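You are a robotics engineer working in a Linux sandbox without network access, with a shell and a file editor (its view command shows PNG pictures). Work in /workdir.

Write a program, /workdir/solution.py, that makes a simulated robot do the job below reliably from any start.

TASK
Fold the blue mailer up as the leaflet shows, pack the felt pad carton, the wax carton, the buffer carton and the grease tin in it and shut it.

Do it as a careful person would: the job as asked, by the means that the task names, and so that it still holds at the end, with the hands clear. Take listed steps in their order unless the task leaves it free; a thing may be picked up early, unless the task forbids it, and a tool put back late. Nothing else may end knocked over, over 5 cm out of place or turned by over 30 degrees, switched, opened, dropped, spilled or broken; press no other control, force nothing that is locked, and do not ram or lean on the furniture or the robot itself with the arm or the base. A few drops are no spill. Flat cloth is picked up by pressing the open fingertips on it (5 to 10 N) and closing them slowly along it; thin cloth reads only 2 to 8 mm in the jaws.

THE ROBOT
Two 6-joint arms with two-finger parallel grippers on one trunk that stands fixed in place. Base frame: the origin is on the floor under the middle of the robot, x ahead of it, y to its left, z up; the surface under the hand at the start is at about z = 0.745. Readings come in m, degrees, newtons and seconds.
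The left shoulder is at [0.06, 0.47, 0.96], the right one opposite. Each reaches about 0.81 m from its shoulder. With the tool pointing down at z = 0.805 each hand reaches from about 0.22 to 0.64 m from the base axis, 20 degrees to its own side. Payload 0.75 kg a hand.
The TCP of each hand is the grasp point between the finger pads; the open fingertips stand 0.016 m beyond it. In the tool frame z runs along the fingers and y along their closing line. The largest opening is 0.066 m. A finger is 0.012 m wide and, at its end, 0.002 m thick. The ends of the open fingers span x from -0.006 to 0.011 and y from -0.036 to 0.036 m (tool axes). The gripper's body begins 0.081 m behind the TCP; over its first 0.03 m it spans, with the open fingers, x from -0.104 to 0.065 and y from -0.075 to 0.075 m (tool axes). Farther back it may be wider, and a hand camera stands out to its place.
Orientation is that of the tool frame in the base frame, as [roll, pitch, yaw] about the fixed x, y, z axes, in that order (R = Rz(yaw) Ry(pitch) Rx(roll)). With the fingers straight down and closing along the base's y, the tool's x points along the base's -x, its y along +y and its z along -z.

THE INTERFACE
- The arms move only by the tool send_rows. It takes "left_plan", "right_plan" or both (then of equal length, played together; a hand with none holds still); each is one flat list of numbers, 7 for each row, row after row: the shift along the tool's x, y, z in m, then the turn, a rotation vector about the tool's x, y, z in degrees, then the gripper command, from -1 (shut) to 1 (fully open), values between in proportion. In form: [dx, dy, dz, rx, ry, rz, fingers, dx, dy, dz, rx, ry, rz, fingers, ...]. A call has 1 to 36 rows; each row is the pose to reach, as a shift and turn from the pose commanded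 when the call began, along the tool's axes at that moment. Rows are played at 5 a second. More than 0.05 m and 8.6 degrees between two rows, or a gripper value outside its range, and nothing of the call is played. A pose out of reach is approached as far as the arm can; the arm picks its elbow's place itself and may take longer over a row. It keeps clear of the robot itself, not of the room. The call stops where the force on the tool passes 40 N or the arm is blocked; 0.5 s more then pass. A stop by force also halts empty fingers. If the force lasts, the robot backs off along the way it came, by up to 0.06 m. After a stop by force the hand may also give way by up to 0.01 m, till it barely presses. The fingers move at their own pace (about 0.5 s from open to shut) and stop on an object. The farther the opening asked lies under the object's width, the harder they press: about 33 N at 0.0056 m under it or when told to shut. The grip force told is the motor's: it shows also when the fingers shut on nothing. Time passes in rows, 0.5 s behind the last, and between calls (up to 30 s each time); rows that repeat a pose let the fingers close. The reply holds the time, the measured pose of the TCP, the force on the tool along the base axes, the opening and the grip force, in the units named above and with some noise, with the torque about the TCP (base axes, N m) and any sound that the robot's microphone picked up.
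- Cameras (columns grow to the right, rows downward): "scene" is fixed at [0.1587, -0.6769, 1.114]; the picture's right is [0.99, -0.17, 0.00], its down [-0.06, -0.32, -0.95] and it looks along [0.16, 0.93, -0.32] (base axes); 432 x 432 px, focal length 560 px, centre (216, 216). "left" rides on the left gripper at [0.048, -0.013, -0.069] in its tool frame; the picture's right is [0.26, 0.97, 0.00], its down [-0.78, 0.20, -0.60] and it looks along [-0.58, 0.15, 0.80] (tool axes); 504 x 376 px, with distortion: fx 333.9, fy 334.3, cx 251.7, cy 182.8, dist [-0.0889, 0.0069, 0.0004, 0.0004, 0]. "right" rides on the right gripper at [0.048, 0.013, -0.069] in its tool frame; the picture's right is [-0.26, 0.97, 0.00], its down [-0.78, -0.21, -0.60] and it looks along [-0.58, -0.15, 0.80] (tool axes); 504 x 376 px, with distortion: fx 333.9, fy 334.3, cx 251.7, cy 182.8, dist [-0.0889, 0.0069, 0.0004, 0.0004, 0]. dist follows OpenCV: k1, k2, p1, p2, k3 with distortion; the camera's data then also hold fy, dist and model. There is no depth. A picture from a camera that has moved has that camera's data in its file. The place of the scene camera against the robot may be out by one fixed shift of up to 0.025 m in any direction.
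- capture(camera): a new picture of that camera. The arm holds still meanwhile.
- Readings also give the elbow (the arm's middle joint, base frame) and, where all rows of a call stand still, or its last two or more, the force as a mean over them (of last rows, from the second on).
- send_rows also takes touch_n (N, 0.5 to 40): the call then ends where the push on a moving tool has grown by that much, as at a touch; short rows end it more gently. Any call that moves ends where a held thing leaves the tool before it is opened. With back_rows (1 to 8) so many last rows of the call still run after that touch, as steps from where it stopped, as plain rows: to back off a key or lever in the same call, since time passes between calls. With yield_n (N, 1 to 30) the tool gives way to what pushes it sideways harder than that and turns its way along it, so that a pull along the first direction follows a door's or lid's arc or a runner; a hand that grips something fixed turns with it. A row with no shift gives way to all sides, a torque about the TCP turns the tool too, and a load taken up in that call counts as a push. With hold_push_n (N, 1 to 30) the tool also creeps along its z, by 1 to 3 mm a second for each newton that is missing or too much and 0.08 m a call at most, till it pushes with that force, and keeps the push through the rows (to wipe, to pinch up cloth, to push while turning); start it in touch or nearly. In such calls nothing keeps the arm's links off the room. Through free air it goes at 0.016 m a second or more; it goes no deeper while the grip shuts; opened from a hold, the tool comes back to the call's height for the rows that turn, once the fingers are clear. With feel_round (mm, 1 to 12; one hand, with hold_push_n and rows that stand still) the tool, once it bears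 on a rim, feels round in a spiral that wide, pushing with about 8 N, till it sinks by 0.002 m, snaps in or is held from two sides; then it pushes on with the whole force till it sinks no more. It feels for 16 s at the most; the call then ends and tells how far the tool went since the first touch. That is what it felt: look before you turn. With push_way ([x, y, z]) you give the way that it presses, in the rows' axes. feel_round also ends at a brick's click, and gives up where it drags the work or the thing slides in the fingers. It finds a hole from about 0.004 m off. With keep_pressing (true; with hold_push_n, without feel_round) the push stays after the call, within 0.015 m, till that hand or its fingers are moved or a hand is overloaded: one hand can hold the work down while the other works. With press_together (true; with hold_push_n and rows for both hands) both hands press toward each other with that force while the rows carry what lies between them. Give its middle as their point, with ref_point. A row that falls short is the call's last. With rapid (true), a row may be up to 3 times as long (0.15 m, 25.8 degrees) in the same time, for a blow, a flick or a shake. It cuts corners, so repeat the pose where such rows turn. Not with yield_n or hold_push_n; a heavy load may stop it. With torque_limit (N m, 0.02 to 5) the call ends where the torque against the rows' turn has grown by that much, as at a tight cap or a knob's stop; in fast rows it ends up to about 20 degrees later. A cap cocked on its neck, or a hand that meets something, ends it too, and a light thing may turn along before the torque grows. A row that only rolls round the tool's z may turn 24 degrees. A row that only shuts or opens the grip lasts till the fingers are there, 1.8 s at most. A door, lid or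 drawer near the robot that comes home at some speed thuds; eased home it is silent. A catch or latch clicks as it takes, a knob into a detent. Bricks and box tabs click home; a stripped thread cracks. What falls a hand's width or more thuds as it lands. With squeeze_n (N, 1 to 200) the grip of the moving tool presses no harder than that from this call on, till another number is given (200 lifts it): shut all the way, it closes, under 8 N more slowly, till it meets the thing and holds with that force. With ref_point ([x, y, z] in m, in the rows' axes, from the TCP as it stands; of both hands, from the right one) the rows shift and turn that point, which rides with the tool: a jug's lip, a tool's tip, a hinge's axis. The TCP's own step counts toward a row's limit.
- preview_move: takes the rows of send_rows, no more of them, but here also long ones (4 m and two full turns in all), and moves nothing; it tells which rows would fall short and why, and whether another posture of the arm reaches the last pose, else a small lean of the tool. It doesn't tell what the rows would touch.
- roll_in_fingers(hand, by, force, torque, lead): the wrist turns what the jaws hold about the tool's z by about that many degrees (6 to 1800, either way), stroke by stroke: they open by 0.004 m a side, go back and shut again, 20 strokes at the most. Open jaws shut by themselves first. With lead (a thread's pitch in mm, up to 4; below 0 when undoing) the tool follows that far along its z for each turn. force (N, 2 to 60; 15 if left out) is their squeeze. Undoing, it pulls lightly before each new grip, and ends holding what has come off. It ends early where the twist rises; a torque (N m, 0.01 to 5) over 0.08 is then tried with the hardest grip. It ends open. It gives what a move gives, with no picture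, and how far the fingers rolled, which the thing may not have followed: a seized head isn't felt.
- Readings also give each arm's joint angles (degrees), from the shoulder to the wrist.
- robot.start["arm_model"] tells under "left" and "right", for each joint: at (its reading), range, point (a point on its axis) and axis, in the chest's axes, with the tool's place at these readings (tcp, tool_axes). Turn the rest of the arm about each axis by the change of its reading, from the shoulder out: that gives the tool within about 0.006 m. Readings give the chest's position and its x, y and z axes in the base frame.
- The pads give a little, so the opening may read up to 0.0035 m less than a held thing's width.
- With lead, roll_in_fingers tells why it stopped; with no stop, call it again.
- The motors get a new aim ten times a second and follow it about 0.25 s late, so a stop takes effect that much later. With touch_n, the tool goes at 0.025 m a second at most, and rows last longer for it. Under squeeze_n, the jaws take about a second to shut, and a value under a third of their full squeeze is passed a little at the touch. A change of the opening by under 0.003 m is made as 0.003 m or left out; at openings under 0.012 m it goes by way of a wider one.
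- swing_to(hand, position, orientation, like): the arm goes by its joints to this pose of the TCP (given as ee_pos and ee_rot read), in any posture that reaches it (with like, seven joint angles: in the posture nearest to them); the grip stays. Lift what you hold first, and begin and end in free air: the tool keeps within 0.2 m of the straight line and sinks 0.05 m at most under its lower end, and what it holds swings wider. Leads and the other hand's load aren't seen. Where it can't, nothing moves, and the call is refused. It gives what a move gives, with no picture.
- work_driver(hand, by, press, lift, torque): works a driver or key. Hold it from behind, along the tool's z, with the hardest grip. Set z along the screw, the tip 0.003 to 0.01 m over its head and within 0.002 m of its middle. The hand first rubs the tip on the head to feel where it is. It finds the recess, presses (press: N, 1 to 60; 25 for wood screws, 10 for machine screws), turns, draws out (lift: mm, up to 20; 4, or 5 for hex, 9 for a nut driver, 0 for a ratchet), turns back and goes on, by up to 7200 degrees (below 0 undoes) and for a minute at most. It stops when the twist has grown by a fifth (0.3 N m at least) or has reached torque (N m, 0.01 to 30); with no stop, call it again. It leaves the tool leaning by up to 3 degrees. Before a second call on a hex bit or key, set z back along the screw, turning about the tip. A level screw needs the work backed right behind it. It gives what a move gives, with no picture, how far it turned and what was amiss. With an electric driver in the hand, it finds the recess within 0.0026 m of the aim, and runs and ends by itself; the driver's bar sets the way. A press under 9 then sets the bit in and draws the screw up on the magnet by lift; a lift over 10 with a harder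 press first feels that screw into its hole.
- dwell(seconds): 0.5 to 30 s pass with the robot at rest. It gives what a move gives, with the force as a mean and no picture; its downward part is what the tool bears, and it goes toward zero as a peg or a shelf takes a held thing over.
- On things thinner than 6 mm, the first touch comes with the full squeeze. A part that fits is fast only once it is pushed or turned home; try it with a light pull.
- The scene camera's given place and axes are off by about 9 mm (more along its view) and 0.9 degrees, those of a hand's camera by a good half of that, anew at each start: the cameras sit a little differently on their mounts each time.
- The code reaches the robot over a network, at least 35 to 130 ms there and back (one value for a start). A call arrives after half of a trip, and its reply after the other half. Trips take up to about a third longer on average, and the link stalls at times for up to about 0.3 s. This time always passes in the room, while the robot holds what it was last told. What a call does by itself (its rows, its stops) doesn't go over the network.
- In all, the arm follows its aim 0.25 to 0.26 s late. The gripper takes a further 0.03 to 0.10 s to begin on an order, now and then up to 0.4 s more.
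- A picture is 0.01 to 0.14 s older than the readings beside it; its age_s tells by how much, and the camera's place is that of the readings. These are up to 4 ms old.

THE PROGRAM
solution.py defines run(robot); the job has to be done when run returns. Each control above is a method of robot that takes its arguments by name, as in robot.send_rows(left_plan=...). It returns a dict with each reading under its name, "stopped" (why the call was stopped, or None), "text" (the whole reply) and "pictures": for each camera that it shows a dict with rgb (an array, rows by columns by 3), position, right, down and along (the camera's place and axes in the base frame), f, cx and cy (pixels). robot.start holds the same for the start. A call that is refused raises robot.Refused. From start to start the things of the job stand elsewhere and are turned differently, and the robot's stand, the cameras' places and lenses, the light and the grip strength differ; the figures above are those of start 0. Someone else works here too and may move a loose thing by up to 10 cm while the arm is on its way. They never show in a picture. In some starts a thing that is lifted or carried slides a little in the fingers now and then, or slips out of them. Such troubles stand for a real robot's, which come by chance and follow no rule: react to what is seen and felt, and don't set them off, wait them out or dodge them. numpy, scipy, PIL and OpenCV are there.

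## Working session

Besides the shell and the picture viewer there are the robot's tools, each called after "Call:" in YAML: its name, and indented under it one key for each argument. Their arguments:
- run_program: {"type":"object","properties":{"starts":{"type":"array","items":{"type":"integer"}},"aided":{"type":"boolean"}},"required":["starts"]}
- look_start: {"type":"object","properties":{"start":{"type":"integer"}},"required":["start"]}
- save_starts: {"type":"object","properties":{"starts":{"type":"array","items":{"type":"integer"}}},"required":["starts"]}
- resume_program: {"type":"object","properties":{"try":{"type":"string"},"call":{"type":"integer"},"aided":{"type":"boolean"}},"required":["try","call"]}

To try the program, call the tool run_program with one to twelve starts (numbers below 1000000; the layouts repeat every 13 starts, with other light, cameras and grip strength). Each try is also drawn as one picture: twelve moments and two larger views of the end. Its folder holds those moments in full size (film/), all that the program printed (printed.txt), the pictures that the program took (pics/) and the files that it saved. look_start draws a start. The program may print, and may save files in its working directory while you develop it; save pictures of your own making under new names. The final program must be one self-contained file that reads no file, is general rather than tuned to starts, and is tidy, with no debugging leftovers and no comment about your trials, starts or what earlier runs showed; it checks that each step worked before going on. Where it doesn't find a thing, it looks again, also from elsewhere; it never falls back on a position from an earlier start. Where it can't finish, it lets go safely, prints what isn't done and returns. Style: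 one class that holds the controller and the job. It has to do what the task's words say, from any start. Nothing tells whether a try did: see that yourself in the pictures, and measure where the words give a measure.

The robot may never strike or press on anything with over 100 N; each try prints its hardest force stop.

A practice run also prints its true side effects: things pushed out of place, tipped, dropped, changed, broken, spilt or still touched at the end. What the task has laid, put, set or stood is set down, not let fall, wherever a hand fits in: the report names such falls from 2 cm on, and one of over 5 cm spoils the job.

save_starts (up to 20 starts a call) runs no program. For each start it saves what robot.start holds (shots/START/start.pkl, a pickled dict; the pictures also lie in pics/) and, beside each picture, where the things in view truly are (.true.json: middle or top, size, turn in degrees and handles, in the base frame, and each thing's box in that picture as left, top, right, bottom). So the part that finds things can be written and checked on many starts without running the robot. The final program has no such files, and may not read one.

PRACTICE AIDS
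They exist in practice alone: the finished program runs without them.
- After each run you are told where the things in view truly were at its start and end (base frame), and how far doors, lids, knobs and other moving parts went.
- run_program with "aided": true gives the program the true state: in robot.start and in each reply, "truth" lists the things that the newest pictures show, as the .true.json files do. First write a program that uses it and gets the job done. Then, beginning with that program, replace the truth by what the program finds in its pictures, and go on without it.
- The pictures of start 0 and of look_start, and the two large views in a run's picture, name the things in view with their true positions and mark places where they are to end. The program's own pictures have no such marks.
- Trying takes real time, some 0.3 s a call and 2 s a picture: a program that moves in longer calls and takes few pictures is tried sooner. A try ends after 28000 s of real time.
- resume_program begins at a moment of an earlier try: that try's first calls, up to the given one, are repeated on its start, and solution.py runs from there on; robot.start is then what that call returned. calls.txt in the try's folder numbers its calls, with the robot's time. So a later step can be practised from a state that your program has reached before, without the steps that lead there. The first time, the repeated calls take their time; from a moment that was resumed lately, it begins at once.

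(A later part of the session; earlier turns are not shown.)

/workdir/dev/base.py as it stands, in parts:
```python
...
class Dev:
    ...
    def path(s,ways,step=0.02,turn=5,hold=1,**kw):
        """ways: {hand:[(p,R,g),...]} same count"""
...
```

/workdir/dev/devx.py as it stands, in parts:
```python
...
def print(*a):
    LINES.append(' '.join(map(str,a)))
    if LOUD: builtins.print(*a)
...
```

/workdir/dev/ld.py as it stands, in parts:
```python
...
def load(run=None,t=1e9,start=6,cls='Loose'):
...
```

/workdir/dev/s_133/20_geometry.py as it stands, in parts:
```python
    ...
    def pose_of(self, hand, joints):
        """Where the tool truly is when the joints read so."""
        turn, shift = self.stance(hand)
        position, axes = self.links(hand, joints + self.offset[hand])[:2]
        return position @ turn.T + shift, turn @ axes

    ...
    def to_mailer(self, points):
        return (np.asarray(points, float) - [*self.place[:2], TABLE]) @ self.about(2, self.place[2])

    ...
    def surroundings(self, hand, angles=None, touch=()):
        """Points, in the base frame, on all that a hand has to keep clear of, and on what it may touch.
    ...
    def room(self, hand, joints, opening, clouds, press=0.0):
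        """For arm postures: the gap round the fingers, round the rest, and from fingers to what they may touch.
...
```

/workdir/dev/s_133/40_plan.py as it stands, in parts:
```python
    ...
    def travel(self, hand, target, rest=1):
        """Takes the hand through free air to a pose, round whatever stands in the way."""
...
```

```bash
cd /workdir; sed -n '/== 1 front wall up/,/== 2 left/p' runs/133_start62/trace.txt | cut -c1-220 | head -30; sed -n '/== 18 left wing/,/== 19/p' runs/133_start62/trace.txt | cut -c1-220; sed -n '/== 13 wax/,/== 14/p' runs/133_start78/trace.txt | cut -c1-200; sed -n 60,176p s/20_geometry.py
```

```text
== 1 front wall up @347
slide l q5 36 cost 14 gap 30 23 21 40 40 40 40 40 | -90/10/180 -90/10/180 -90/10/180 -90/10/180
@365.5 landed 3 l -19,5,1 e -4,4,-3 F 4,3,15 w57.8  M231,-13,21 lbe=-5 lw=5 bw=138 lid=-98 flap=-1
sliding: the left arm was stopped: stopped in row 3 (left hand): the force on the tool passed its limit at 58 N (the readings are from after the stop); the commanded pose is now the measured one
@368.1 trouble l -15,5,2 e -0,1,0 F 0,5,-0 w54.5  M231,-16,20 lw=3 bw=130 lid=-93
@368.1 trouble r -126,-213,308 e -1,1,-3 F -0,0,2 w66.0 
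   TROUBLE @368.1 
   at follow:1829 follow:392 play:1826 play:347
@381 obs7 0.51 294,82,-20 e63,100,-40 bw=72(67) lid=-0(-46) lbe=2(-5) lw=0(12) rbe=5(-8)
@388 obs8 0.51 281,50,-11 e50,68,-31 bw=73(67) lid=-0(-46) lbe=2(-5) lw=0(12) rbe=5(-8)
@394 obs9 0.46 260,7,17 e29,25,-3 bw=69 lid=-0(-46) lbe=2(-5) lw=0(12)
front wall up: the mailer is not made out
@393.8 trouble l 26,281,269 e -2,-0,2 F 2,1,-3 w65.7  M231,-18,20 lw=12 bw=67 lid=-46 row=3
@393.8 trouble r -120,-76,301 e -1,-0,-10 F 4,8,3 w66.0 
   TROUBLE @393.8 
   at raise_wall:1568 shift_blank:1540 survey:806
@407 obs10 0.20 235,-24,19 e4,-6,-1 fw=0 bw=61(67) lfe=0? lbe=2(-5) lw=0(12) rfe=-1
slide l q5 69 cost 27 gap 21 18 6 10 40 40 40 40 | 180/20/-180 180/20/-180 180/20/-180 180/20/-180 bw:b[ 81 -14 -48] 16 lid:b[ 85   3 -71] 20
@422.1 landed 3 l -15,2,5 e -0,1,-0 F -0,5,19 w56.8  M231,-18,20 rbe=-8 rwt=1
@431 obs11 0.19 442,131,11 e3,-5,-0 lid=-0(-50) lbe=2(-4) lw=0(12)
@442.4 floor 2.1 r 71,-213,2 e -1,-1,2 F -11,-8,8 w0.0  M439,136,11 row=0 lid=-50 lbe=-4
@451 obs12 0.17 411,149,-10 e3,-5,-0 bw=56(62) lid=-0(-50) lbe=2(-4) lw=0(12) rbe=5(-8)
@462.7 floor 2.8 r 73,-209,3 e 1,3,4 F -2,-2,3 w0.0  M408,154,-10 rwt=0 bw=62
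@470 obs13 0.18 405,157,-15 e3,-3,-0 bw=55(62) lid=-0(-50) lbe=2(-4) lw=0(12) rbe=5(-8)
@483.5 landed 3 l -16,2,4 e -1,2,-0 F -1,3,14 w57.1  M402,160,-15
@490 obs14 0.17 422,155,-16 e3,-3,-1 bw=55(61) lid=-0(-51) lbe=2(-4) lw=0(12)
pin_base r q5 35 cost 24 gap 40 26 13 13 | 72/32/-72 72/32/-72 72/32/-72 72/32/-72
@499 obs15 0.16 421,152,-16 e2,-6,-1 bw=54(61) lid=-0(-51) lw=0(12) rbe=5(-8)
@504.1 pinned r 11,-61,4 e -1,-6,-1 F -3,-7,19 w0.0  M419,158,-15
@506 obs16 0.16 421,152,-16 e2,-6,-1 bw=55(61) lid=-0(-51) lw=0(12) rbe=5(-8)
== 18 left wing folded @1724
@1734 obs78 0.18 412,72,-19 e-1,1,-0 fw=95(90) bw=83? lid=-24(-35) flap=79(68)
@1742 obs79 0.15 415,69,-18 e2,-2,1 fw=95(90) lid=-27(-35)
@1746.3 pinch r -21,-99,48 e 1,1,2 F -0,-1,4 w8.6  M414,73,-19 rwt=81 rw=103 lid=-35 liw=97
@1749 obs80 0.17 416,71,-18 e2,-2,1 fw=95(90) lid=-28(-35)
left wing folded: the left arm cannot reach there
@1748.8 trouble l -136,67,194 e 1,1,1 F 6,-2,-0 w65.7 
@1748.8 trouble r -26,-99,48 e 1,1,2 F -0,4,21 w8.6 
   TROUBLE @1748.8 
   at crease_lid:1684 fold_wing:1359 bend:1323 choose:1870 choose:445
@1763 obs81 0.13 416,70,-19 e2,-2,0 lid=-31(-35) flap=79(68) lw=18(21)
@1766 obs82 0.13 418,69,-19 e4,-3,0 flap=81(68)
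@1770.1 pinch r -20,-100,47 e 2,1,1 F -1,-3,4 w8.6  M413,72,-19
@1773 obs83 0.12 419,69,-19 e5,-3,0
bend l q5 -81 cost 59 gap 37 22 22 22 22 22 19 12 5 5 23 40 | -80/72/-148 -60/68/-162 -20/80/180 -37/72/-174 liw:b[ 72 -26 -62] 7 lwt:b[ 72 -26 -62] 7
flatten l q5 -82 cost 29 gap 22 13 26 27 23 20 20 17 18 17 | -80/70/180 -80/80/180 -80/90/180 -90/90/180
@1802.2 flat l 108,78,144 e 11,23,12 F -12,6,7 w10.9  M416,68,-21 rwt=83 riw=97 lw=172 lid=-27
@1813 obs84 0.13 419,67,-20 e3,-1,1 lid=-29 lw=112?
== 19 lid shut @1813
== 13 wax carton packed @1286
@1290 board [ 374. -269.   70.] end -408 boar[ 5. -3.] wax [-1. -3.]
carry r q5 35 cost 34 gap 36 10 40 21 15 6 6 5 16 15 | -34/15/0 -0/15/0 -0/15/0 -0/15/0 felt pad carton:f 6 lid:b[ 80 -13 -51] 15
@1298 patch 5422 1.0 [78. 27.]
@1303.5 pinch r -69,-330,17 e 1,0,0 F -0,0,3 w25.2 
wax carton carried: the right arm was stopped: stopped in row 5 (right hand): the held thing left the tool; the commanded pose is now the measured one
@1307.3 trouble l -64,199,190 e 1,0,-0 F 4,-2,-2 w65.5 
@1307.3 trouble r -71,-332,106 e -0,-0,0 F 3,1,-2 w0.0 
   TROUBLE @1307.3 
   at carry:1414 follow:1829 follow:392 play:1826 play:347
@1331 board [ 371. -266.   70.] end -408 boar[ 2. -0.] wax [ 1. -5.]
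@1338 obs49 0.09 350,40,14 e3,-4,-1
@1341 board [ 373. -267.   68.] end -408 boar[ 4. -1.] wax [-1. -4.]
carry r q5 35 cost 31 gap 37 10 40 22 15 7 7 5 16 16 | -33/15/0 -0/15/0 -0/15/0 -0/15/0 felt pad carton:f 7 lid:b[ 81 -37 -51] 16
@1345 patch 5384 1.0 [77. 27.]
@1351.0 pinch r -77,-329,16 e -1,0,-1 F -1,-0,3 w25.2 
@1356 obs50 0.09 351,39,15 e4,-5,-0
@1365.3 down r 3,-2,11 e -1,-1,-0 F -10,-10,3 w25.2 
@1375 board [ 371. -266.   70.] end -408
@1381 obs51 0.11 350,40,14 e2,-4,-1
== 14 buffer carton packed @1381
        forearm, pitch, roll = np.degrees([np.arctan2(rest[..., 1, 0], -rest[..., 2, 0]),
                                           np.arccos(np.clip(rest[..., 0, 0], -1, 1)),
                                           np.arctan2(rest[..., 0, 1], rest[..., 0, 2])])
        sign = -SIDE[hand]
        down, up = (np.stack([sign * waist, shoulder, drop - rise - shoulder + 90, sign * a, b, sign * c], -1)
                    for a, b, c in ((forearm, pitch, roll), (forearm % 360 - 180, -pitch, roll % 360 - 180)))
        if np.ndim(near) == 0:
            return down if near > 0 else up
        return np.where((np.abs(down - near).sum(-1) < np.abs(up - near).sum(-1))[..., None], down, up)

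    def to_base(self, points, place=None):
        """Points of the mailer's frame in the robot's base frame."""
        x, y, heading = self.place if place is None else place
        return np.asarray(points, float) @ self.about(2, heading).T + [x, y, TABLE]

    def to_mailer(self, points):
        return (np.asarray(points, float) - [*self.place[:2], TABLE]) @ self.about(2, self.place[2])

    def fold(self, angles):
        """For each panel, the turn and shift that take it from the flat blank to its folded place."""
        frames = {"base": (np.eye(3), np.zeros(3))}
        for name, (parent, hinge, (du, dv), _) in list(PANELS.items())[1:]:
            own = self.about(0, dv * angles[name]) if dv else self.about(1, -du * angles[name])
            hinge = np.array([*hinge, CARD / 2])
            turn, shift = frames[parent]
            frames[name] = (turn @ own, turn @ (hinge - own @ hinge) + shift)
        return frames

    def underside(self, name, u, v, angles):
        """The folded place of a point on a panel's underside, and the way in which a push there folds it."""
        turn, shift = self.fold({**self.angles, **angles})[name]
        return turn @ [u, v, 0] + shift, turn[:, 2]

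    @staticmethod
    def fill(outline):
        """Points along a panel's outline and over its middle plane."""
        outline = np.array(outline, "f")
        (u0, v0), (u1, v1) = outline.min(0), outline.max(0)
        points = [(u, v) for u in np.arange(u0 + 6, u1, 12) for v in np.arange(v0 + 6, v1, 12)
                  if cv2.pointPolygonTest(outline, (float(u), float(v)), False) > 0]
        for a, b in zip(outline, np.roll(outline, 1, 0)):
            points += list(np.linspace(a, b, int(np.linalg.norm(a - b) / 6) + 1, endpoint=False))
        return np.c_[points, np.full(len(points), CARD / 2)]

    @staticmethod
    def hand_distance(x, y, z, opening):
        """How far points of the tool frame lie from the fingers and from the rest of the gripper."""
        back = 16 - z
        taper = np.clip(back, 0, 60)
        across = np.abs(y) - np.float32(opening / 2)
        fingers = np.maximum(np.maximum(-back, back - 97), np.maximum(
            0.93 * (np.abs(x - 2) - 6 - 0.367 * taper),
            np.maximum(0.91 * (across - 2 - 0.45 * taper), 0.1 * taper - across)))
        body = np.inf
        for low, high in HAND_BOXES:
            (cx, cy, cz), (hx, hy, hz) = (low + high) / 2, (high - low) / 2
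            body = np.minimum(body, np.maximum(np.maximum(np.abs(x - cx) - hx, np.abs(y - cy) - hy),
                                               np.abs(z - cz) - hz))
        return fingers, body

    def hand_surface(self):
        """Points on the gripper's body, and on one finger of the shut gripper, in the tool frame."""
        body = np.vstack([np.stack(np.meshgrid(*[np.linspace(a, b, int((b - a) / 22) + 2) for a, b in box.T]),
                                   -1).reshape(-1, 3) for box in HAND_BOXES])
        finger = [(2 + x * (6 + 0.367 * min(back, 60)), y * (2 + 0.45 * min(back, 60)), 16 - back)
                  for back in range(0, 97, 12) for x in (-1, 0, 1) for y in (0, 1)]
        return body, np.array(finger)

    def hand_cloud(self, hand, joints, opening):
        """Points, in the base frame, on a hand and its forearm."""
        position, axes = self.pose_of(hand, joints)
        body, finger = self.hand_points
        finger = finger + [0, opening / 2, 0]
        elbow, wrist = self.links(hand, joints)[2][2:4]
        forearm = np.linspace(elbow, wrist, 8)[:, None] + 30 * np.vstack([np.eye(3), -np.eye(3)])
        return np.vstack([np.vstack([body * [1, SIDE[hand], 1], finger, finger * [1, -1, 1]]) @ axes.T + position, *forearm])

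    def surroundings(self, hand, angles=None, touch=()):
        """Points, in the base frame, on all that a hand has to keep clear of, and on what it may touch.

        With touch None the hand drags things along, and only the other hand counts.
        """
        other = HANDS[hand == "left"]
        clouds = {**self.obstacles, other: self.hand_cloud(other, self.read_joints(other), self.opening[other])}
        if touch is None:
            return clouds[other], np.zeros((0, 3))
        for name, (turn, shift) in self.fold({**self.angles, **(angles or {})}).items():
            points = self.panel_points[name] @ turn.T + shift
            clouds[name] = self.to_base(points[points[:, 2] > 2 * CARD])
        return (np.vstack([points for name, points in clouds.items() if name not in touch]),
                np.vstack([np.zeros((0, 3))] + [clouds[name] for name in touch if name in clouds]))

    def room(self, hand, joints, opening, clouds, press=0.0):
        """For arm postures: the gap round the fingers, round the rest, and from fingers to what they may touch.

        A hand that is to press down is aimed lower than it gets, and that aim has to clear the robot's platform too.
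        """
        (position, axes), origins = self.pose_of(hand, joints), self.links(hand, joints)[2]
        axes = axes * [1, SIDE[hand], 1]
        corners = axes @ self.hand_points[0].T + position[:, :, None]
        body = np.minimum(corners[:, 2] - TABLE - CARD,
                          np.maximum(corners[:, 0] - PLATFORM[0], corners[:, 2] - 2.5 * press - PLATFORM[1])).min(1)
        body = np.minimum(body, np.maximum(position[:, 0] - PLATFORM[0], position[:, 2] - PLATFORM[1]) - 25)
        body = np.minimum(body, np.linalg.norm((position - SHOULDER[hand])[:, :2], axis=1) - 170)
        body = np.minimum(body, np.linalg.norm(corners[:, :2] - SHOULDER[hand][:2, None], axis=1).min(1) - SHOULDER_RADIUS)
        forearm = origins[3] + np.array([0, 0.2, 0.4, 0.6])[:, None, None] * (origins[2] - origins[3])
        body = np.minimum(body, cKDTree(np.vstack(clouds)).query(forearm)[0].min(0) - 45)
        gaps = []
        for points in clouds:
            points = points[cKDTree(position - 100 * axes[..., 2]).query(points, distance_upper_bound=170)[0] < 170]
            local = [points.astype("f") @ axes[..., k].T.astype("f") - (position * axes[..., k]).sum(1).astype("f")
                     for k in range(3)]
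            near, rest = (gap.min(0, initial=99) - CARD / 2 for gap in self.hand_distance(*local, opening))
            gaps.append(near)
            body = np.minimum(body, rest)
        return gaps[0], body, gaps[1]
```

```bash
cd /workdir; python3 dev/tp.py 133_start62 340 400 slr 3 .9; cat dev/ld.py dev/mk2.sh
```

```text
14
import sys,pickle,glob,runpy,numpy as np
sys.path.insert(0,'/workdir/dev'); np.set_printoptions(suppress=True,precision=1,linewidth=200)
def load(run=None,t=1e9,start=6,cls='Loose'):
    src=''.join(open(f).read() for f in sorted(glob.glob('/workdir/s/[0-8]*.py')))+open('/workdir/dev/devx.py').read()+'\nSTATES={}\n'
    G={'__name__':'sol'}; exec(compile(src,'sol','exec'),G)
    argv=sys.argv; sys.argv=argv[:1]; import dry2; s=G[cls](dry2.Fake(start)); sys.argv=argv
    if run:
        S=pickle.load(open(f'/workdir/runs/{run}/states.pkl','rb')); s.__dict__.update(S[max(k for k in S if k<=t+.06)])
        hn=getattr(s,'holdname',None); s.hold=hn and (getattr(s,hn[0]),*hn[1:])
    s.log=[]; s.loud=True
    return s,G
#!/bin/bash
# mk2.sh experiment.py [RUN CALL]... -> solution.py (dev build, with the controller states of those moments inlined), then dry run
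cd /workdir; cat s/[0-8]*.py dev/devx.py "$1" > solution.py; shift
python3 - "$@" <<'P' >> solution.py
import sys,glob,pickle,base64,zlib,os
ST={}; a=sys.argv[1:]
for run,c in zip(a[::2],a[1::2]):
    d=glob.glob(f'/workdir/runs/{run}')[0]; L=[l.split() for l in open(d+'/calls.txt') if l.split()[0].isdigit()]
    if c[0]=='t': c=[l[0] for l in L if float(l[1])<=float(c[1:])+.06][-1]
    c=[l[0] for l in L if int(l[0])<=int(c) and l[-1]=='send_rows'][-1]; t=[float(l[1]) for l in L if l[0]==c][0]
    S=pickle.load(open(d+'/states.pkl','rb')); k=max(x for x in S if x<=t+.06); ST[t]=base64.b64encode(zlib.compress(pickle.dumps(S[k]))).decode(); print('state',k,run,'call',c,file=sys.stderr)
print(f'STATES={ST!r}')
P
ulimit -v 5000000; python3 -u dev/dry2.py ${START:-4} $1 2>/tmp/err || grep -v "^ *[~^]*$" /tmp/err | tail -${TB:-3}
```

View /tmp/a.png

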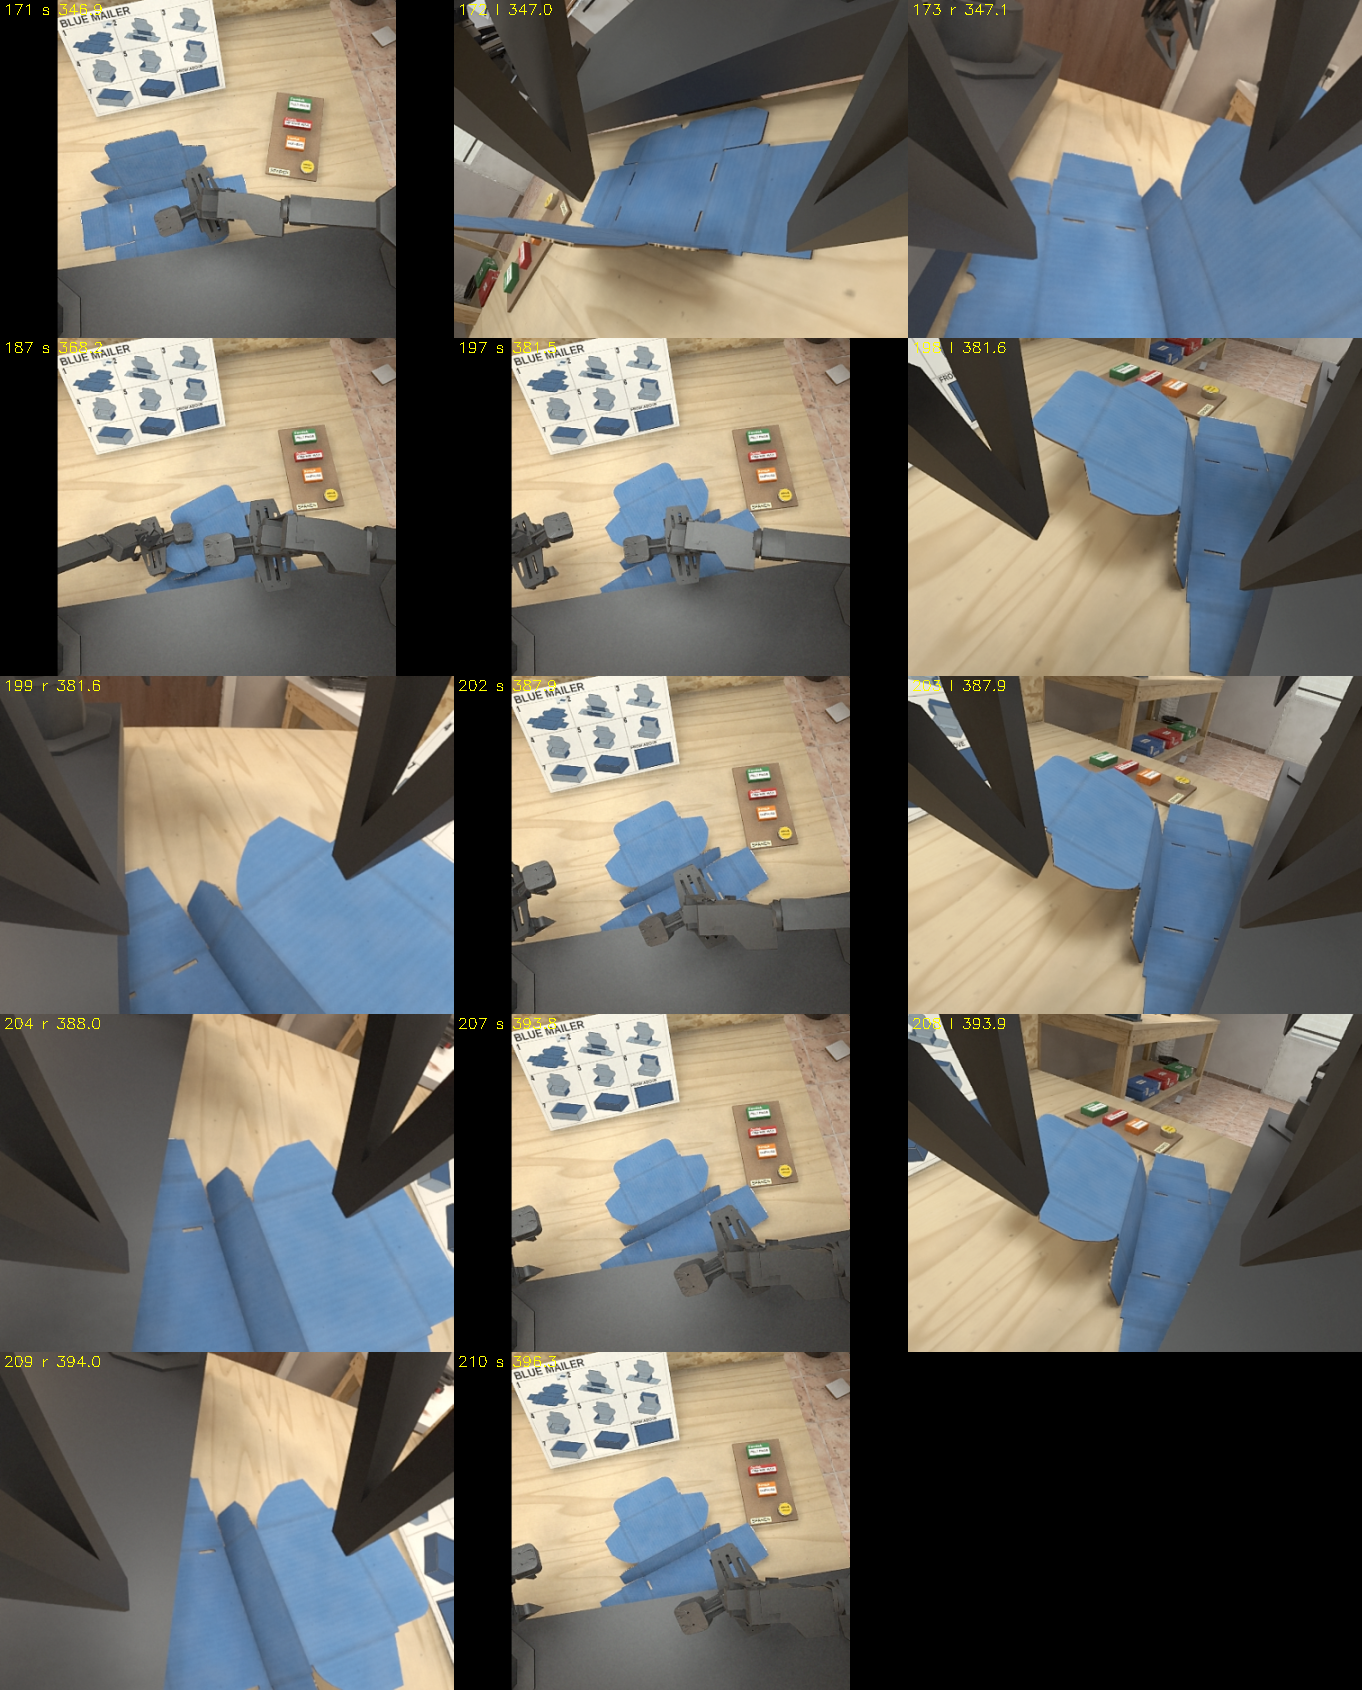

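```bash
cd /workdir; sed -n '/== 0 back wall up/,/== 1 front/p' runs/133_start62/trace.txt | cut -c1-220 | tail -8; grep -A14 "^174 " runs/133_start62/calls.txt | cut -c1-100; cat s/45_vision.py | sed -n 95,267p
```

```text
@293.5 pried l 92,113,39 e 2,0,2 F -3,8,-2 w66.0  lbe=38
@297 obs5 0.08 313,156,6 e4,-2,0 bw=-0 lbe=13 rbe=-2
fold_wall l q5 -55 cost 111 gap 40 32 32 22 17 28 23 22 22 17 11 8 14 16 3 15 8 16 16 32 40 | -90/50/-90 -86/60/-137 -83/50/105 -86/70/-178 lbe:b[ 22   0 -32] 32 lw:b[-67 -28 -45] 36
@318.6 pinch l 111,105,7 e 0,2,2 F -6,3,4 w1.7  lbe=50
@324.3 at 100 l 53,108,50 e 0,3,-0 F 7,0,12 w1.7  lbe=1 bw=100
@332.2 at end l 23,107,30 e 5,3,6 F 2,6,27 w3.3  M308,158,6 lbe=-31 bw=147
@347 obs6 0.10 307,158,5 e3,-1,-0 bw=74? lbe=2 rbe=5(-9)
== 1 front wall up @347
174 350.2 s send_rows
175 354.7 s send_rows
176 355.8 s swing_to
177 359.4 s send_rows
178 360.4 s send_rows
179 361.3 s send_rows
180 362.3 s send_rows
181 363.2 s send_rows
182 364.4 s send_rows
183 365.5 s send_rows
184 366.6 s send_rows
185 367.4 s swing_to
186 368.1 s swing_to
187 368.2 s capture
188 369.0 s swing_to
        corners = (np.vstack(faces) - position) @ axes
        counts = np.array([len(face) for face in faces])
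        first = np.cumsum(counts) - counts
        following = np.arange(len(corners)) + 1
        following[first + counts - 1] = first
        normals = np.cross(corners[first + 1] - corners[first], corners[first + 2] - corners[first])
        heights = (normals * corners[first]).sum(1)
        sides = np.cross(corners[following], corners) * np.repeat(np.sign(heights), counts)[:, None]
        sides *= view["lens"][0, 0] / np.linalg.norm(sides, axis=1)[:, None]
        edge, inside, outside = (np.maximum.reduceat(sides @ rays.T, first) for rays in view["rays"])
        if solid:
            edge = edge.min(0)
        else:
            depth = np.abs(heights[:, None] / (normals @ view["rays"][0].T + 1e-9))
            cover = np.where(edge < -1.5, depth, np.inf).min(0)
            edge = np.where(depth < cover + 8, np.abs(edge), 99).min(0)
        return np.r_[edge, np.maximum(inside.min(0), 0), np.maximum(-outside.min(0), 0)]

    def mailer_misfit(self, views, flat=False):
        return np.concatenate([self.misfit(view, self.mailer_faces(view, flat), flat) for view in views])

    @staticmethod
    def fit(knobs, residuals, scales):
        """Robust least squares over knobs (holder, key, expected value, spread), with ever stricter tolerances."""
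        expected, spread = np.array([knob[2:] for knob in knobs], float).T
        for scale in scales:
            base, slopes = residuals(), []
            for holder, key, _, _ in knobs:
                holder[key] += 0.01
                slopes.append((residuals() - base) / 0.01)
                holder[key] -= 0.01
            slopes = np.where(np.abs(slopes) < 30, slopes, 0)
            weighted = slopes / (1 + (base / scale) ** 2) ** 2 / (4 + scale ** 2)
            away = np.array([holder[key] for holder, key, _, _ in knobs]) - expected
            steps = np.linalg.solve(weighted @ slopes.T + np.diag(spread ** -2), -weighted @ base - away / spread ** 2)
            for (holder, key, _, _), step in zip(knobs, steps):
                holder[key] += step

    @staticmethod
    def discord(residuals, cap=5):
        """The share of rays that do not agree with a model."""
        return np.minimum(np.abs(residuals) / cap, 1).mean() if len(residuals) else 1.0

    def camera_knobs(self, camera):
        if camera == "scene":
            return [(self.mount[camera], k, 0, 15 if k < 3 else 1) for k in range(6)]
        return [(holder[camera], k, 0, spread) for holder, spreads in (
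            (self.mount, (6, 5, 7, 0.5, 0.5, 0.5)), (self.offset, (2, 1, 1, 4, 3, 4)), (self.stand, (1.5, 1.5, 1.5, 0.5, 0.5)))
            for k, spread in enumerate(spreads)]

    def place_knobs(self, place, spread=50):
        return [(place, k, place[k], spread) for k in range(3)]

    def find_blank(self, views):
        """Searches pictures for the flat blank, at any heading; tells whether it is there."""
        best, middle = (1.0, self.place), np.vstack(list(self.panel_points.values())).mean(0)
        for view in views:
            spots = self.land(view, self.rays(view, self.largest(self.sort_pixels(view)[0]), 500), CARD)
            for heading in range(-180, 180, 30) if len(spots) else ():
                self.place = np.r_[np.median(spots, 0) - (self.about(2, heading) @ middle)[:2], heading]
                self.fit(self.place_knobs(self.place, 200), lambda: self.mailer_misfit([view], True), (60, 40, 30, 20, 12, 8))
                best = min(best, (self.discord(self.mailer_misfit(views, True), 25), self.place), key=lambda pair: pair[0])
        self.place = best[1]
        return best[0] < 0.5

    def observe(self, views, hinges=()):
        """Fits the mailer's place and angles to pictures, where the hinges named may be anywhere; tells if all agrees.

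        An ear is easily hidden, so it is not looked for inside the mailer before it has been swept in.
        """
        place, angles, outcomes = self.place, self.angles, []
        hinges = [name for name in hinges if name not in self.locked]

        def residuals():
            return self.mailer_misfit(views)

        def trial(name, angle):
            self.angles[name] = angle
            return self.discord(residuals(), 10) + abs(angle - angles[name]) / 20000

        areas = [{**view, "rays": [view["rays"][0][:0], *view["rays"][1:]]} for view in views]
        for turn in (None, 0, -30, 30):
            self.place, self.angles = place + [0, 0, turn or 0], dict(angles)
            if turn is not None:
                self.fit(self.place_knobs(self.place, 100), lambda: self.mailer_misfit(areas), (80, 80, 60, 60, 40, 40, 25, 15, 8, 5))
            for name in hinges:
                lowest = -48.0 if self.angles[PANELS[name][0]] > 30 else 0.0
                highest = 46 if name.endswith("ear") and angles[name] < 46 else 121
                self.angles[name] = min([angles[name], *np.arange(lowest, highest, 6)], key=lambda angle: trial(name, angle))
            knobs = [(self.angles, name, angle, 5 if name in hinges else 0.2 + min(abs(angle), 20) / 10)
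                     for name, angle in self.angles.items() if name != "base" and name not in self.locked]
            self.fit(self.place_knobs(self.place) + knobs, residuals, (12, 8, 5, 3, 2, 1.5, 1.5))
            outcomes.append((self.discord(residuals()), self.place, self.angles))
            if outcomes[-1][0] < 0.16:
                break
        discord, self.place, self.angles = min(outcomes, key=lambda outcome: outcome[0])
        return discord < 0.3

    def lookouts(self, hand, point, distances, toward=0, spread=180, slants=(0, 45)):
        """A stage whose poses show a point (x, y, and its height if any) clear of the fingers, seen toward a heading."""
        eye, lens = self.eye[hand]
        sight = lens @ [0, -0.2, 1] / np.hypot(0.2, 1)
        looks = self.turns @ sight
        slant = np.degrees(np.arccos(np.clip(-looks[:, 2], -1, 1)))
        aside = (np.degrees(np.arctan2(looks[:, 1], looks[:, 0])) - toward + 180) % 360 - 180
        turns = self.turns[(slant >= slants[0]) & (slant <= slants[1]) & (np.abs(aside) <= spread) & (self.turns[:, 2, 2] < -0.45)]
        points = np.vstack([turns @ ([2, 0, 16] - eye - distance * sight) for distance in distances])
        return self.stage(points + [*point, 0][:3], np.tile(turns, (len(distances), 1, 1)), OPEN, place=(0, 0, 0))

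    def look_from(self, hand, stage):
        """Takes a hand to one of a stage's poses, and a picture from there once the arm is at rest."""
        self.travel(hand, self.choose(hand, [stage])[0])
        self.play(hand, [(self.joints[hand], OPEN, np.zeros(3))], 1)
        return self.view(hand)

    def calibrate(self, count):
        """Finds how the arms and the cameras are off, from pictures of the flat blank; tells if all agree."""
        place = self.place = self.place.copy()
        views, earlier = [], [view for _, views in self.bearings for view in views]

        def take(camera):
            views.append({**self.sample_mailer(self.view(camera), True), "place": place})

        take("scene")
        for hand in HANDS:
            stage = self.lookouts(hand, self.to_base([20, -40 * (hand == "right"), 0])[:2], (220, 280, 350, 430), slants=(0, 55))
            joints = np.vstack([self.joints_for(hand, stage["position"], stage["axes"], wrist)
                                for wrist in ((1, -1) if earlier else (1,))])
            joints = joints[((joints > JOINT_RANGE[0] + 15) & (joints < JOINT_RANGE[1] - 15)).all(1)
                            & (np.abs(joints[:, 4]) > 20) & (np.abs(joints[:, 3]) < 125)]
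            joints = self.random.permutation(joints)[:800]
            joints = joints[np.minimum(*self.room(hand, joints, OPEN, self.surroundings(hand))[:2]) > 60]
            chosen = [view["joints"] for view in earlier if view["camera"] == hand] + [self.joints[hand]]
            for _ in range(count):
                apart = np.linalg.norm((joints[:, None] - chosen) * [2, 2, 2, 0.7, 1, 0.7], axis=-1).min(1)
                chosen.append(joints[apart.argmax()])
            chosen = chosen[-count:]
            while chosen:
                nearest = np.argmin([np.abs(each - self.joints[hand]).max() + 200 * (each[4] * self.joints[hand][4] < 0)
                                     for each in chosen])
                self.travel(hand, (None, None, OPEN, None, chosen.pop(nearest)), 3)
                take(hand)
                own = [view for view in earlier + views if view["camera"] == hand]
                self.fit(self.camera_knobs(hand), lambda: self.mailer_misfit(own, True), (40, 20, 10, 4))
            self.park(hand, 400)
            take("scene")
            knobs = [knob for spot, _ in [*self.bearings, (place, views)] for knob in self.place_knobs(spot)]
            knobs += [knob for camera in self.mount for knob in self.camera_knobs(camera)]
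            self.fit(knobs, lambda: self.mailer_misfit(earlier + views, True), (30, 15, 8, 4, 2, 1.5, 1, 1))
        self.place = place.copy()
        self.note_bearings(earlier + views)
        if max(self.discord(self.mailer_misfit([view], True)) for view in views) > 0.25:
            return False
        self.bearings.append((place, views))
        return True

    def park(self, hand, distance=340, panel="base"):
        """Takes a hand to its own side, out of the other's way, where its camera overlooks the mailer and a panel."""
        turn, shift = self.fold(self.angles)[panel]
        point = self.to_base(0.75 * (turn @ self.panel_points[panel].mean(0) + shift)) - [0, 0, TABLE]
        stage = self.lookouts(hand, point, (distance, distance + 40), -90 * SIDE[hand], 50, (30, 52))
        self.travel(hand, self.choose(hand, [stage])[0], 3)

    def survey(self, *hinges):
        """Finds how the mailer stands, with all cameras; looks again from farther off if it is not made out."""
        for distance in (340, 400, 460):
            free = [hand for hand in HANDS if hand != self.holder]
            for hand in free:
                self.park(hand, distance, *hinges[-1:])
            views = [self.sample_mailer(self.view(camera)) for camera in ("scene", *free)]
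            if self.observe(views, hinges):
                return
        raise RuntimeError("the mailer is not made out")
```

```bash
cd /workdir; cat > /tmp/q.py <<'E'
import sys; sys.path.insert(0,'dev')
from ld import *
s,G=load('133_start62',347.1)
S=pickle.load(open('runs/133_start62/states.pkl','rb'))
for t in sorted(S):
    if 340<t<366:
        st=S[t]; print(t,*['%s %s %s'%(h[0],st['joints'][h].round(),s.to_mailer(s.pose_of(h,st['joints'][h])[0]).round()) for h in ('left','right')])
print(s.place,{k:round(v) for k,v in s.angles.items() if abs(v)>2})
E
python3 /tmp/q.py; ls runs/133_start62 runs/133_start62/film; sed -n 1,12p runs/133_start62/printed.txt | cut -c1-200
```

```text
344.5 l [ -24.   -6.  135. -129.  -62.  -42.] [ 77. 289. 188.] r [ 68.   6. 103.  -1.  49. -18.] [ -90. -205.  225.]
346.9 l [ -24.   -6.  135. -129.  -62.  -42.] [ 77. 289. 188.] r [ 73.  26.  75. -14.  55. -23.] [-48. -96. 226.]
350.2 l [ -24.   -6.  135. -129.  -62.  -42.] [ 77. 289. 188.] r [ 74.   5.  81.  -5.  82. -13.] [-124. -213.  336.]
354.7 l [  2.   6. 107. -49. -10. -80.] [332. 238. 339.] r [ 74.   5.  81.  -5.  82. -13.] [-124. -213.  336.]
359.4 l [ 51.  19. 118.   8.  36. -44.] [-15.   1.  65.] r [ 74.   5.  81.  -5.  82. -13.] [-124. -213.  336.]
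360.4 l [ 51.  19. 118.   8.  36. -44.] [-15.   1.  65.] r [ 74.   5.  81.  -5.  82. -13.] [-124. -213.  336.]
361.3 l [ 51.  19. 118.   8.  36. -44.] [-15.   1.  65.] r [ 74.   5.  81.  -5.  82. -13.] [-124. -213.  336.]
362.3 l [ 51.  19. 118.   8.  36. -44.] [-15.   1.  65.] r [ 74.   5.  81.  -5.  82. -13.] [-124. -213.  336.]
363.2 l [ 51.  19. 118.   8.  36. -44.] [-15.   1.  65.] r [ 74.   5.  81.  -5.  82. -13.] [-124. -213.  336.]
364.4 l [ 51.  24. 119.   9.  30. -46.] [-15.   1.  28.] r [ 74.   5.  81.  -5.  82. -13.] [-124. -213.  336.]
365.5 l [ 51.  25. 119.  10.  29. -47.] [-15.   1.  20.] r [ 74.   5.  81.  -5.  82. -13.] [-124. -213.  336.]
[307.4 157.9   4.6] {'back wall': 74, 'right back ear': 5}
runs/133_start62:
calls.txt
caps.pkl
film
film.png
log.pkl
obs.pkl
pics
printed.txt
solution.py
states.pkl
trace.txt

runs/133_start62/film:
00_0s.png
01_452s.png
02_876s.png
03_1113s.png
04_1297s.png
05_1492s.png
06_1634s.png
07_1724s.png
08_1750s.png
09_1800s.png
10_1839s.png
11_1899s.png
DONE @1898
```

```bash
cd /workdir; cat > /tmp/q.py <<'E'
import sys; sys.path.insert(0,'dev')
from ld import *
def trav(run,t0,t1,h='left',n=4):
    S=pickle.load(open(f'runs/{run}/states.pkl','rb'))
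    for k in range(n):
        s,G=load(run,t0); s.random=np.random.default_rng(k)
        s.read_joints=lambda hh:s.joints[hh]
        R=[]
        def play(hand,rows,rest=1,**kw):
            for r in rows: R.append(r[0]); s.joints[hand]=r[0]
        def swing(hand,q): R.append(q); s.joints[hand]=q
        s.play=play; s.swing=swing
        q=S[max(x for x in S if x<=t1+.06)]['joints'][h]; op=S[max(x for x in S if x<=t1+.06)]['opening'][h]
        s.travel(h,(None,None,op,None,q)); R=np.array(R)
        f,b,_=s.room(h,R,66,s.surroundings(h)); print(np.minimum(f,b).round().astype(int)); print(s.to_mailer(s.pose_of(h,R)[0])[::4].round().astype(int).tolist())
trav('133_start62',350.2,359.4)
S=pickle.load(open('runs/133_start61/states.pkl','rb')); s,G=load('133_start61',925.3)
for t in sorted(S):
    if 920<t<980:
        st=S[t]; print(t,*['%s %s %s'%(h[0],st['joints'][h].round(),s.to_mailer(s.pose_of(h,st['joints'][h])[0]).round()) for h in ('left',)])
E
python3 /tmp/q.py
```

```text
Traceback (most recent call last):
  File "/tmp/q.py", line 16, in <module>
    trav('133_start62',350.2,359.4)
    ~~~~^^^^^^^^^^^^^^^^^^^^^^^^^^^
  File "/tmp/q.py", line 15, in trav
    f,b,_=s.room(h,R,66,s.surroundings(h)); print(np.minimum(f,b).round().astype(int)); print(s.to_mailer(s.pose_of(h,R)[0])[::4].round().astype(int).tolist())
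          ~~~~~~^^^^^^^^^^^^^^^^^^^^^^^^^^
  File "sol", line 263, in room
  File "sol", line 144, in pose_of
ValueError: operands could not be broadcast together with shapes (0,) (6,) 
```

```bash
cd /workdir; sed -n 150,200p dev/devx.py; cat dev/dry2.py | cut -c1-200
```

```text
def explain(s,hand,stage):
    J=s.joints_for(hand,stage['position'],stage['axes'],1)
    for i,q in enumerate(J):
        R=s.about(2,-s.place[2])@stage['axes'][i]
        print('f',np.round(R[:,2],2),'cam',np.round(R[:,0],2),'q',np.round(q),s.worst(hand,(stage['position'][i],stage['axes'][i],stage['opening']),stage))
class Loose(Dev):
    """Plans only: hands jump to their targets."""
    def read_joints(s,h): return s.joints[h] if hasattr(s,'joints') and h in s.joints and hasattr(s,'log') else super().read_joints(h)
    def play(s,h,rows,rest=1,**k): s.joints[h],s.opening[h],s.force[h]=rows[-1]
    def follow(s,h,T,pace=12,rest=1,rapid=False):
        q=T[-1][4] if len(T[-1])>4 else s.joints_for(h,*T[-1][:2],s.joints[h])
        if np.isfinite(q).all(): s.joints[h]=q
        s.opening[h]=T[-1][2]
    def travel(s,h,t,rest=1): s.follow(h,[t])
    def note(s,hand,way,gaps,cost):
        if s.loud: super().note(hand,way,gaps,cost)
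        s.log.append((sys._getframe(2).f_code.co_name if sys._getframe(2).f_code.co_name!='choose' else sys._getframe(3).f_code.co_name,cost,min(gaps)))
    def score(s,f,loud=False):
        s.log=[]; s.loud=loud
        try: f()
        except RuntimeError as e: s.log.append(('X',999,-99))
        return ' '.join('%s:%.0f/%.0f'%(n[:4],c,g) for n,c,g in s.log if n!='park')
import sys,pickle,runpy,os,glob,time; sys.path.insert(0,'/workdir/dev')
from kin import *
class Fake:
    class Refused(Exception): pass
    def __init__(s,n):
        s.start=pickle.load(open(f'/workdir/shots/{n}/start.pkl','rb'))
        if len(sys.argv)>2: s.start.update(pickle.load(open(glob.glob(f'/workdir/runs/{sys.argv[2]}/log.pkl' if '_' in sys.argv[2] else f'/workdir/runs/{int(sys.argv[2]):03d}_*/log.pkl')[0],'rb'))[-1]
        s.start['truth']=None; s.s=dict(s.start); s.c={h:[np.array(s.s[h+'_ee_pos']),RPY(s.s[h+'_ee_rot'])] for h in SH}; s.g={h:s.s[h+'_width']/.033-1 for h in SH}; s.rows=0
    def rep(s):
        for h in SH: s.s[h+'_ee_pos']=list(s.c[h][0]); s.s[h+'_ee_rot']=list(toRPY(s.c[h][1])); s.s[h+'_width']=(s.g[h]+1)*.033
        if hasattr(s,'owner'):
            for h in SH: s.s[h+'_joint angles']=list(np.insert(s.owner.joints[h],2,0))
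        return dict(s.s,stopped=None,text='')
    def swing_to(s,hand,position,orientation,like=None): s.c[hand]=[np.array(position),RPY(orientation)]; return s.rep()
    def send_rows(s,left_plan=None,right_plan=None,**k):
        for h,pl in (('left',left_plan),('right',right_plan)):
            if pl is None: continue
            a=np.array(pl).reshape(-1,7); assert len(a)<=36 and np.isfinite(a).all(); b=np.vstack([np.zeros(7),a]); assert np.linalg.norm(np.diff(b[:,:3],axis=0),axis=1).max()<=.05*(3 if k.get('rapid'
            r=Rot.from_rotvec(b[:,3:6],degrees=True); assert np.degrees((r[:-1].inv()*r[1:]).magnitude()).max()<8.6*(3 if k.get('rapid') else 1); assert abs(a[:,6]).max()<=1
            s.dv=max(getattr(s,'dv',0),np.linalg.norm(np.diff(b[:,3:6],axis=0),axis=1).max())
            p,R=s.c[h]; s.c[h]=[p+R@a[-1,:3],R@Rot.from_rotvec(a[-1,3:6],degrees=True).as_matrix()]; s.g[h]=a[-1,6]; s.rows+=len(a)+2.5
        return s.rep()
    def capture(s,camera): return {**s.rep(),'pictures':s.start['pictures']}
    def dwell(s,seconds): return s.rep()
if __name__=='__main__':
    os.chdir('/tmp'); t=time.time(); f=Fake(int(sys.argv[1])); runpy.run_path('/workdir/solution.py')['run'](f)
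    print('dry ok: robot %.0f s, cpu %.1f s, max rotvec step %.1f'%(f.rows/5,time.time()-t,getattr(f,'dv',0)))
```

```bash
cd /workdir; cat > dev/tr.py <<'E'
import sys; sys.path.insert(0,'/workdir/dev')
from ld import *
def trav(run,t0,t1,h='left',n=4,verbose=True):
    S=pickle.load(open(f'runs/{run}/states.pkl','rb'))
    for k in range(n):
        s,G=load(run,t0); s.random=np.random.default_rng(k)
        R=[]
        def play(hand,rows,rest=1,**kw):
            for r in rows: R.append(r[0]); s.joints[hand]=r[0]
        def swing(hand,q): R.append(q); s.joints[hand]=q
        s.play=play; s.swing=swing
        st=S[max(x for x in S if x<=t1+.06)]; q=st['joints'][h]; op=st['opening'][h]
        G['MailerPacker'].travel(s,h,(None,None,op,None,q)); R=np.array(R)
        f,b,_=s.room(h,R,66,s.surroundings(h)); print(np.minimum(f,b).round().astype(int))
        if verbose: print(s.to_mailer(s.pose_of(h,R)[0])[::4].round().astype(int).tolist())
def calls(run,t0,t1,h='left'):
    S=pickle.load(open(f'runs/{run}/states.pkl','rb')); s,G=load(run,t0)
    for t in sorted(S):
        if t0<=t<t1: st=S[t]; print(t,st['joints'][h].round(),s.to_mailer(s.pose_of(h,st['joints'][h])[0]).round())
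E
python3 -c "
import sys; sys.path.insert(0,'dev')
from tr import *
trav('133_start62',350.2,359.4); calls('133_start61',924,980)"
```

```text
[84 87 91 98 98 98 97 84 71 65 80 64 64 68 84 60 55 33 29 28 30 30]
[[108, 272, 205], [198, 204, 285], [232, 136, 350], [153, -16, 374], [48, -89, 314], [4, -26, 106]]
[83 83 98 98 98 93 81 63 63 66 58 29 26 32 33 29 27 28 27 29 31 30]
[[111, 278, 199], [202, 246, 249], [203, 213, 252], [106, 154, 211], [19, 79, 166], [-6, 14, 87]]
[77 72 89 98 98 94 83 49 49 41 35 33 36 39 36 28 25 22 25 29 30]
[[103, 276, 192], [169, 244, 204], [150, 231, 172], [47, 219, 127], [10, 133, 101], [-15, 1, 65]]
[78 78 95 98 98 98 98 86 54 54 50 44 41 38 46 39 30 30 27 28 30 30]
[[104, 277, 196], [177, 254, 223], [143, 232, 175], [61, 197, 139], [-2, 121, 117], [-8, 25, 78]]
925.2 [ 16.   2. 115.  52.  41. 147.] [102. 155. 232.]
930.4 [ 12.   7. 125.  13.  13. 132.] [185. 243. 143.]
935.5 [ 13.  21. 134. -72. -37. 106.] [ 84. 186.  73.]
941.5 [ 35.  35. 128. -22. -45.  87.] [34. 81. 42.]
947.0 [ 13.  21. 134. -72. -37. 106.] [ 84. 186.  73.]
956.9 [ 41.  10. 145. -66. -24. -56.] [-84. 177.  79.]
962.1 [ 39.  30. 126. -52. -33. -55.] [-41.  79.  44.]
966.7 [ 41.  10. 145. -66. -24. -56.] [-84. 177.  79.]
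968.3 [ 39.   6. 143. -47.  -9. -59.] [-14. 184.  93.]
976.0 [ 12.  24. 136.  69.  51. -32.] [-26. 245.  45.]
976.7 [ 12.  24. 136.  69.  51. -32.] [-26. 245.  45.]
977.9 [ 12.  24. 136.  69.  51. -32.] [-26. 245.  45.]
979.6 [ 18.  26. 131.  71.  50. -26.] [-25. 207.  47.]
```

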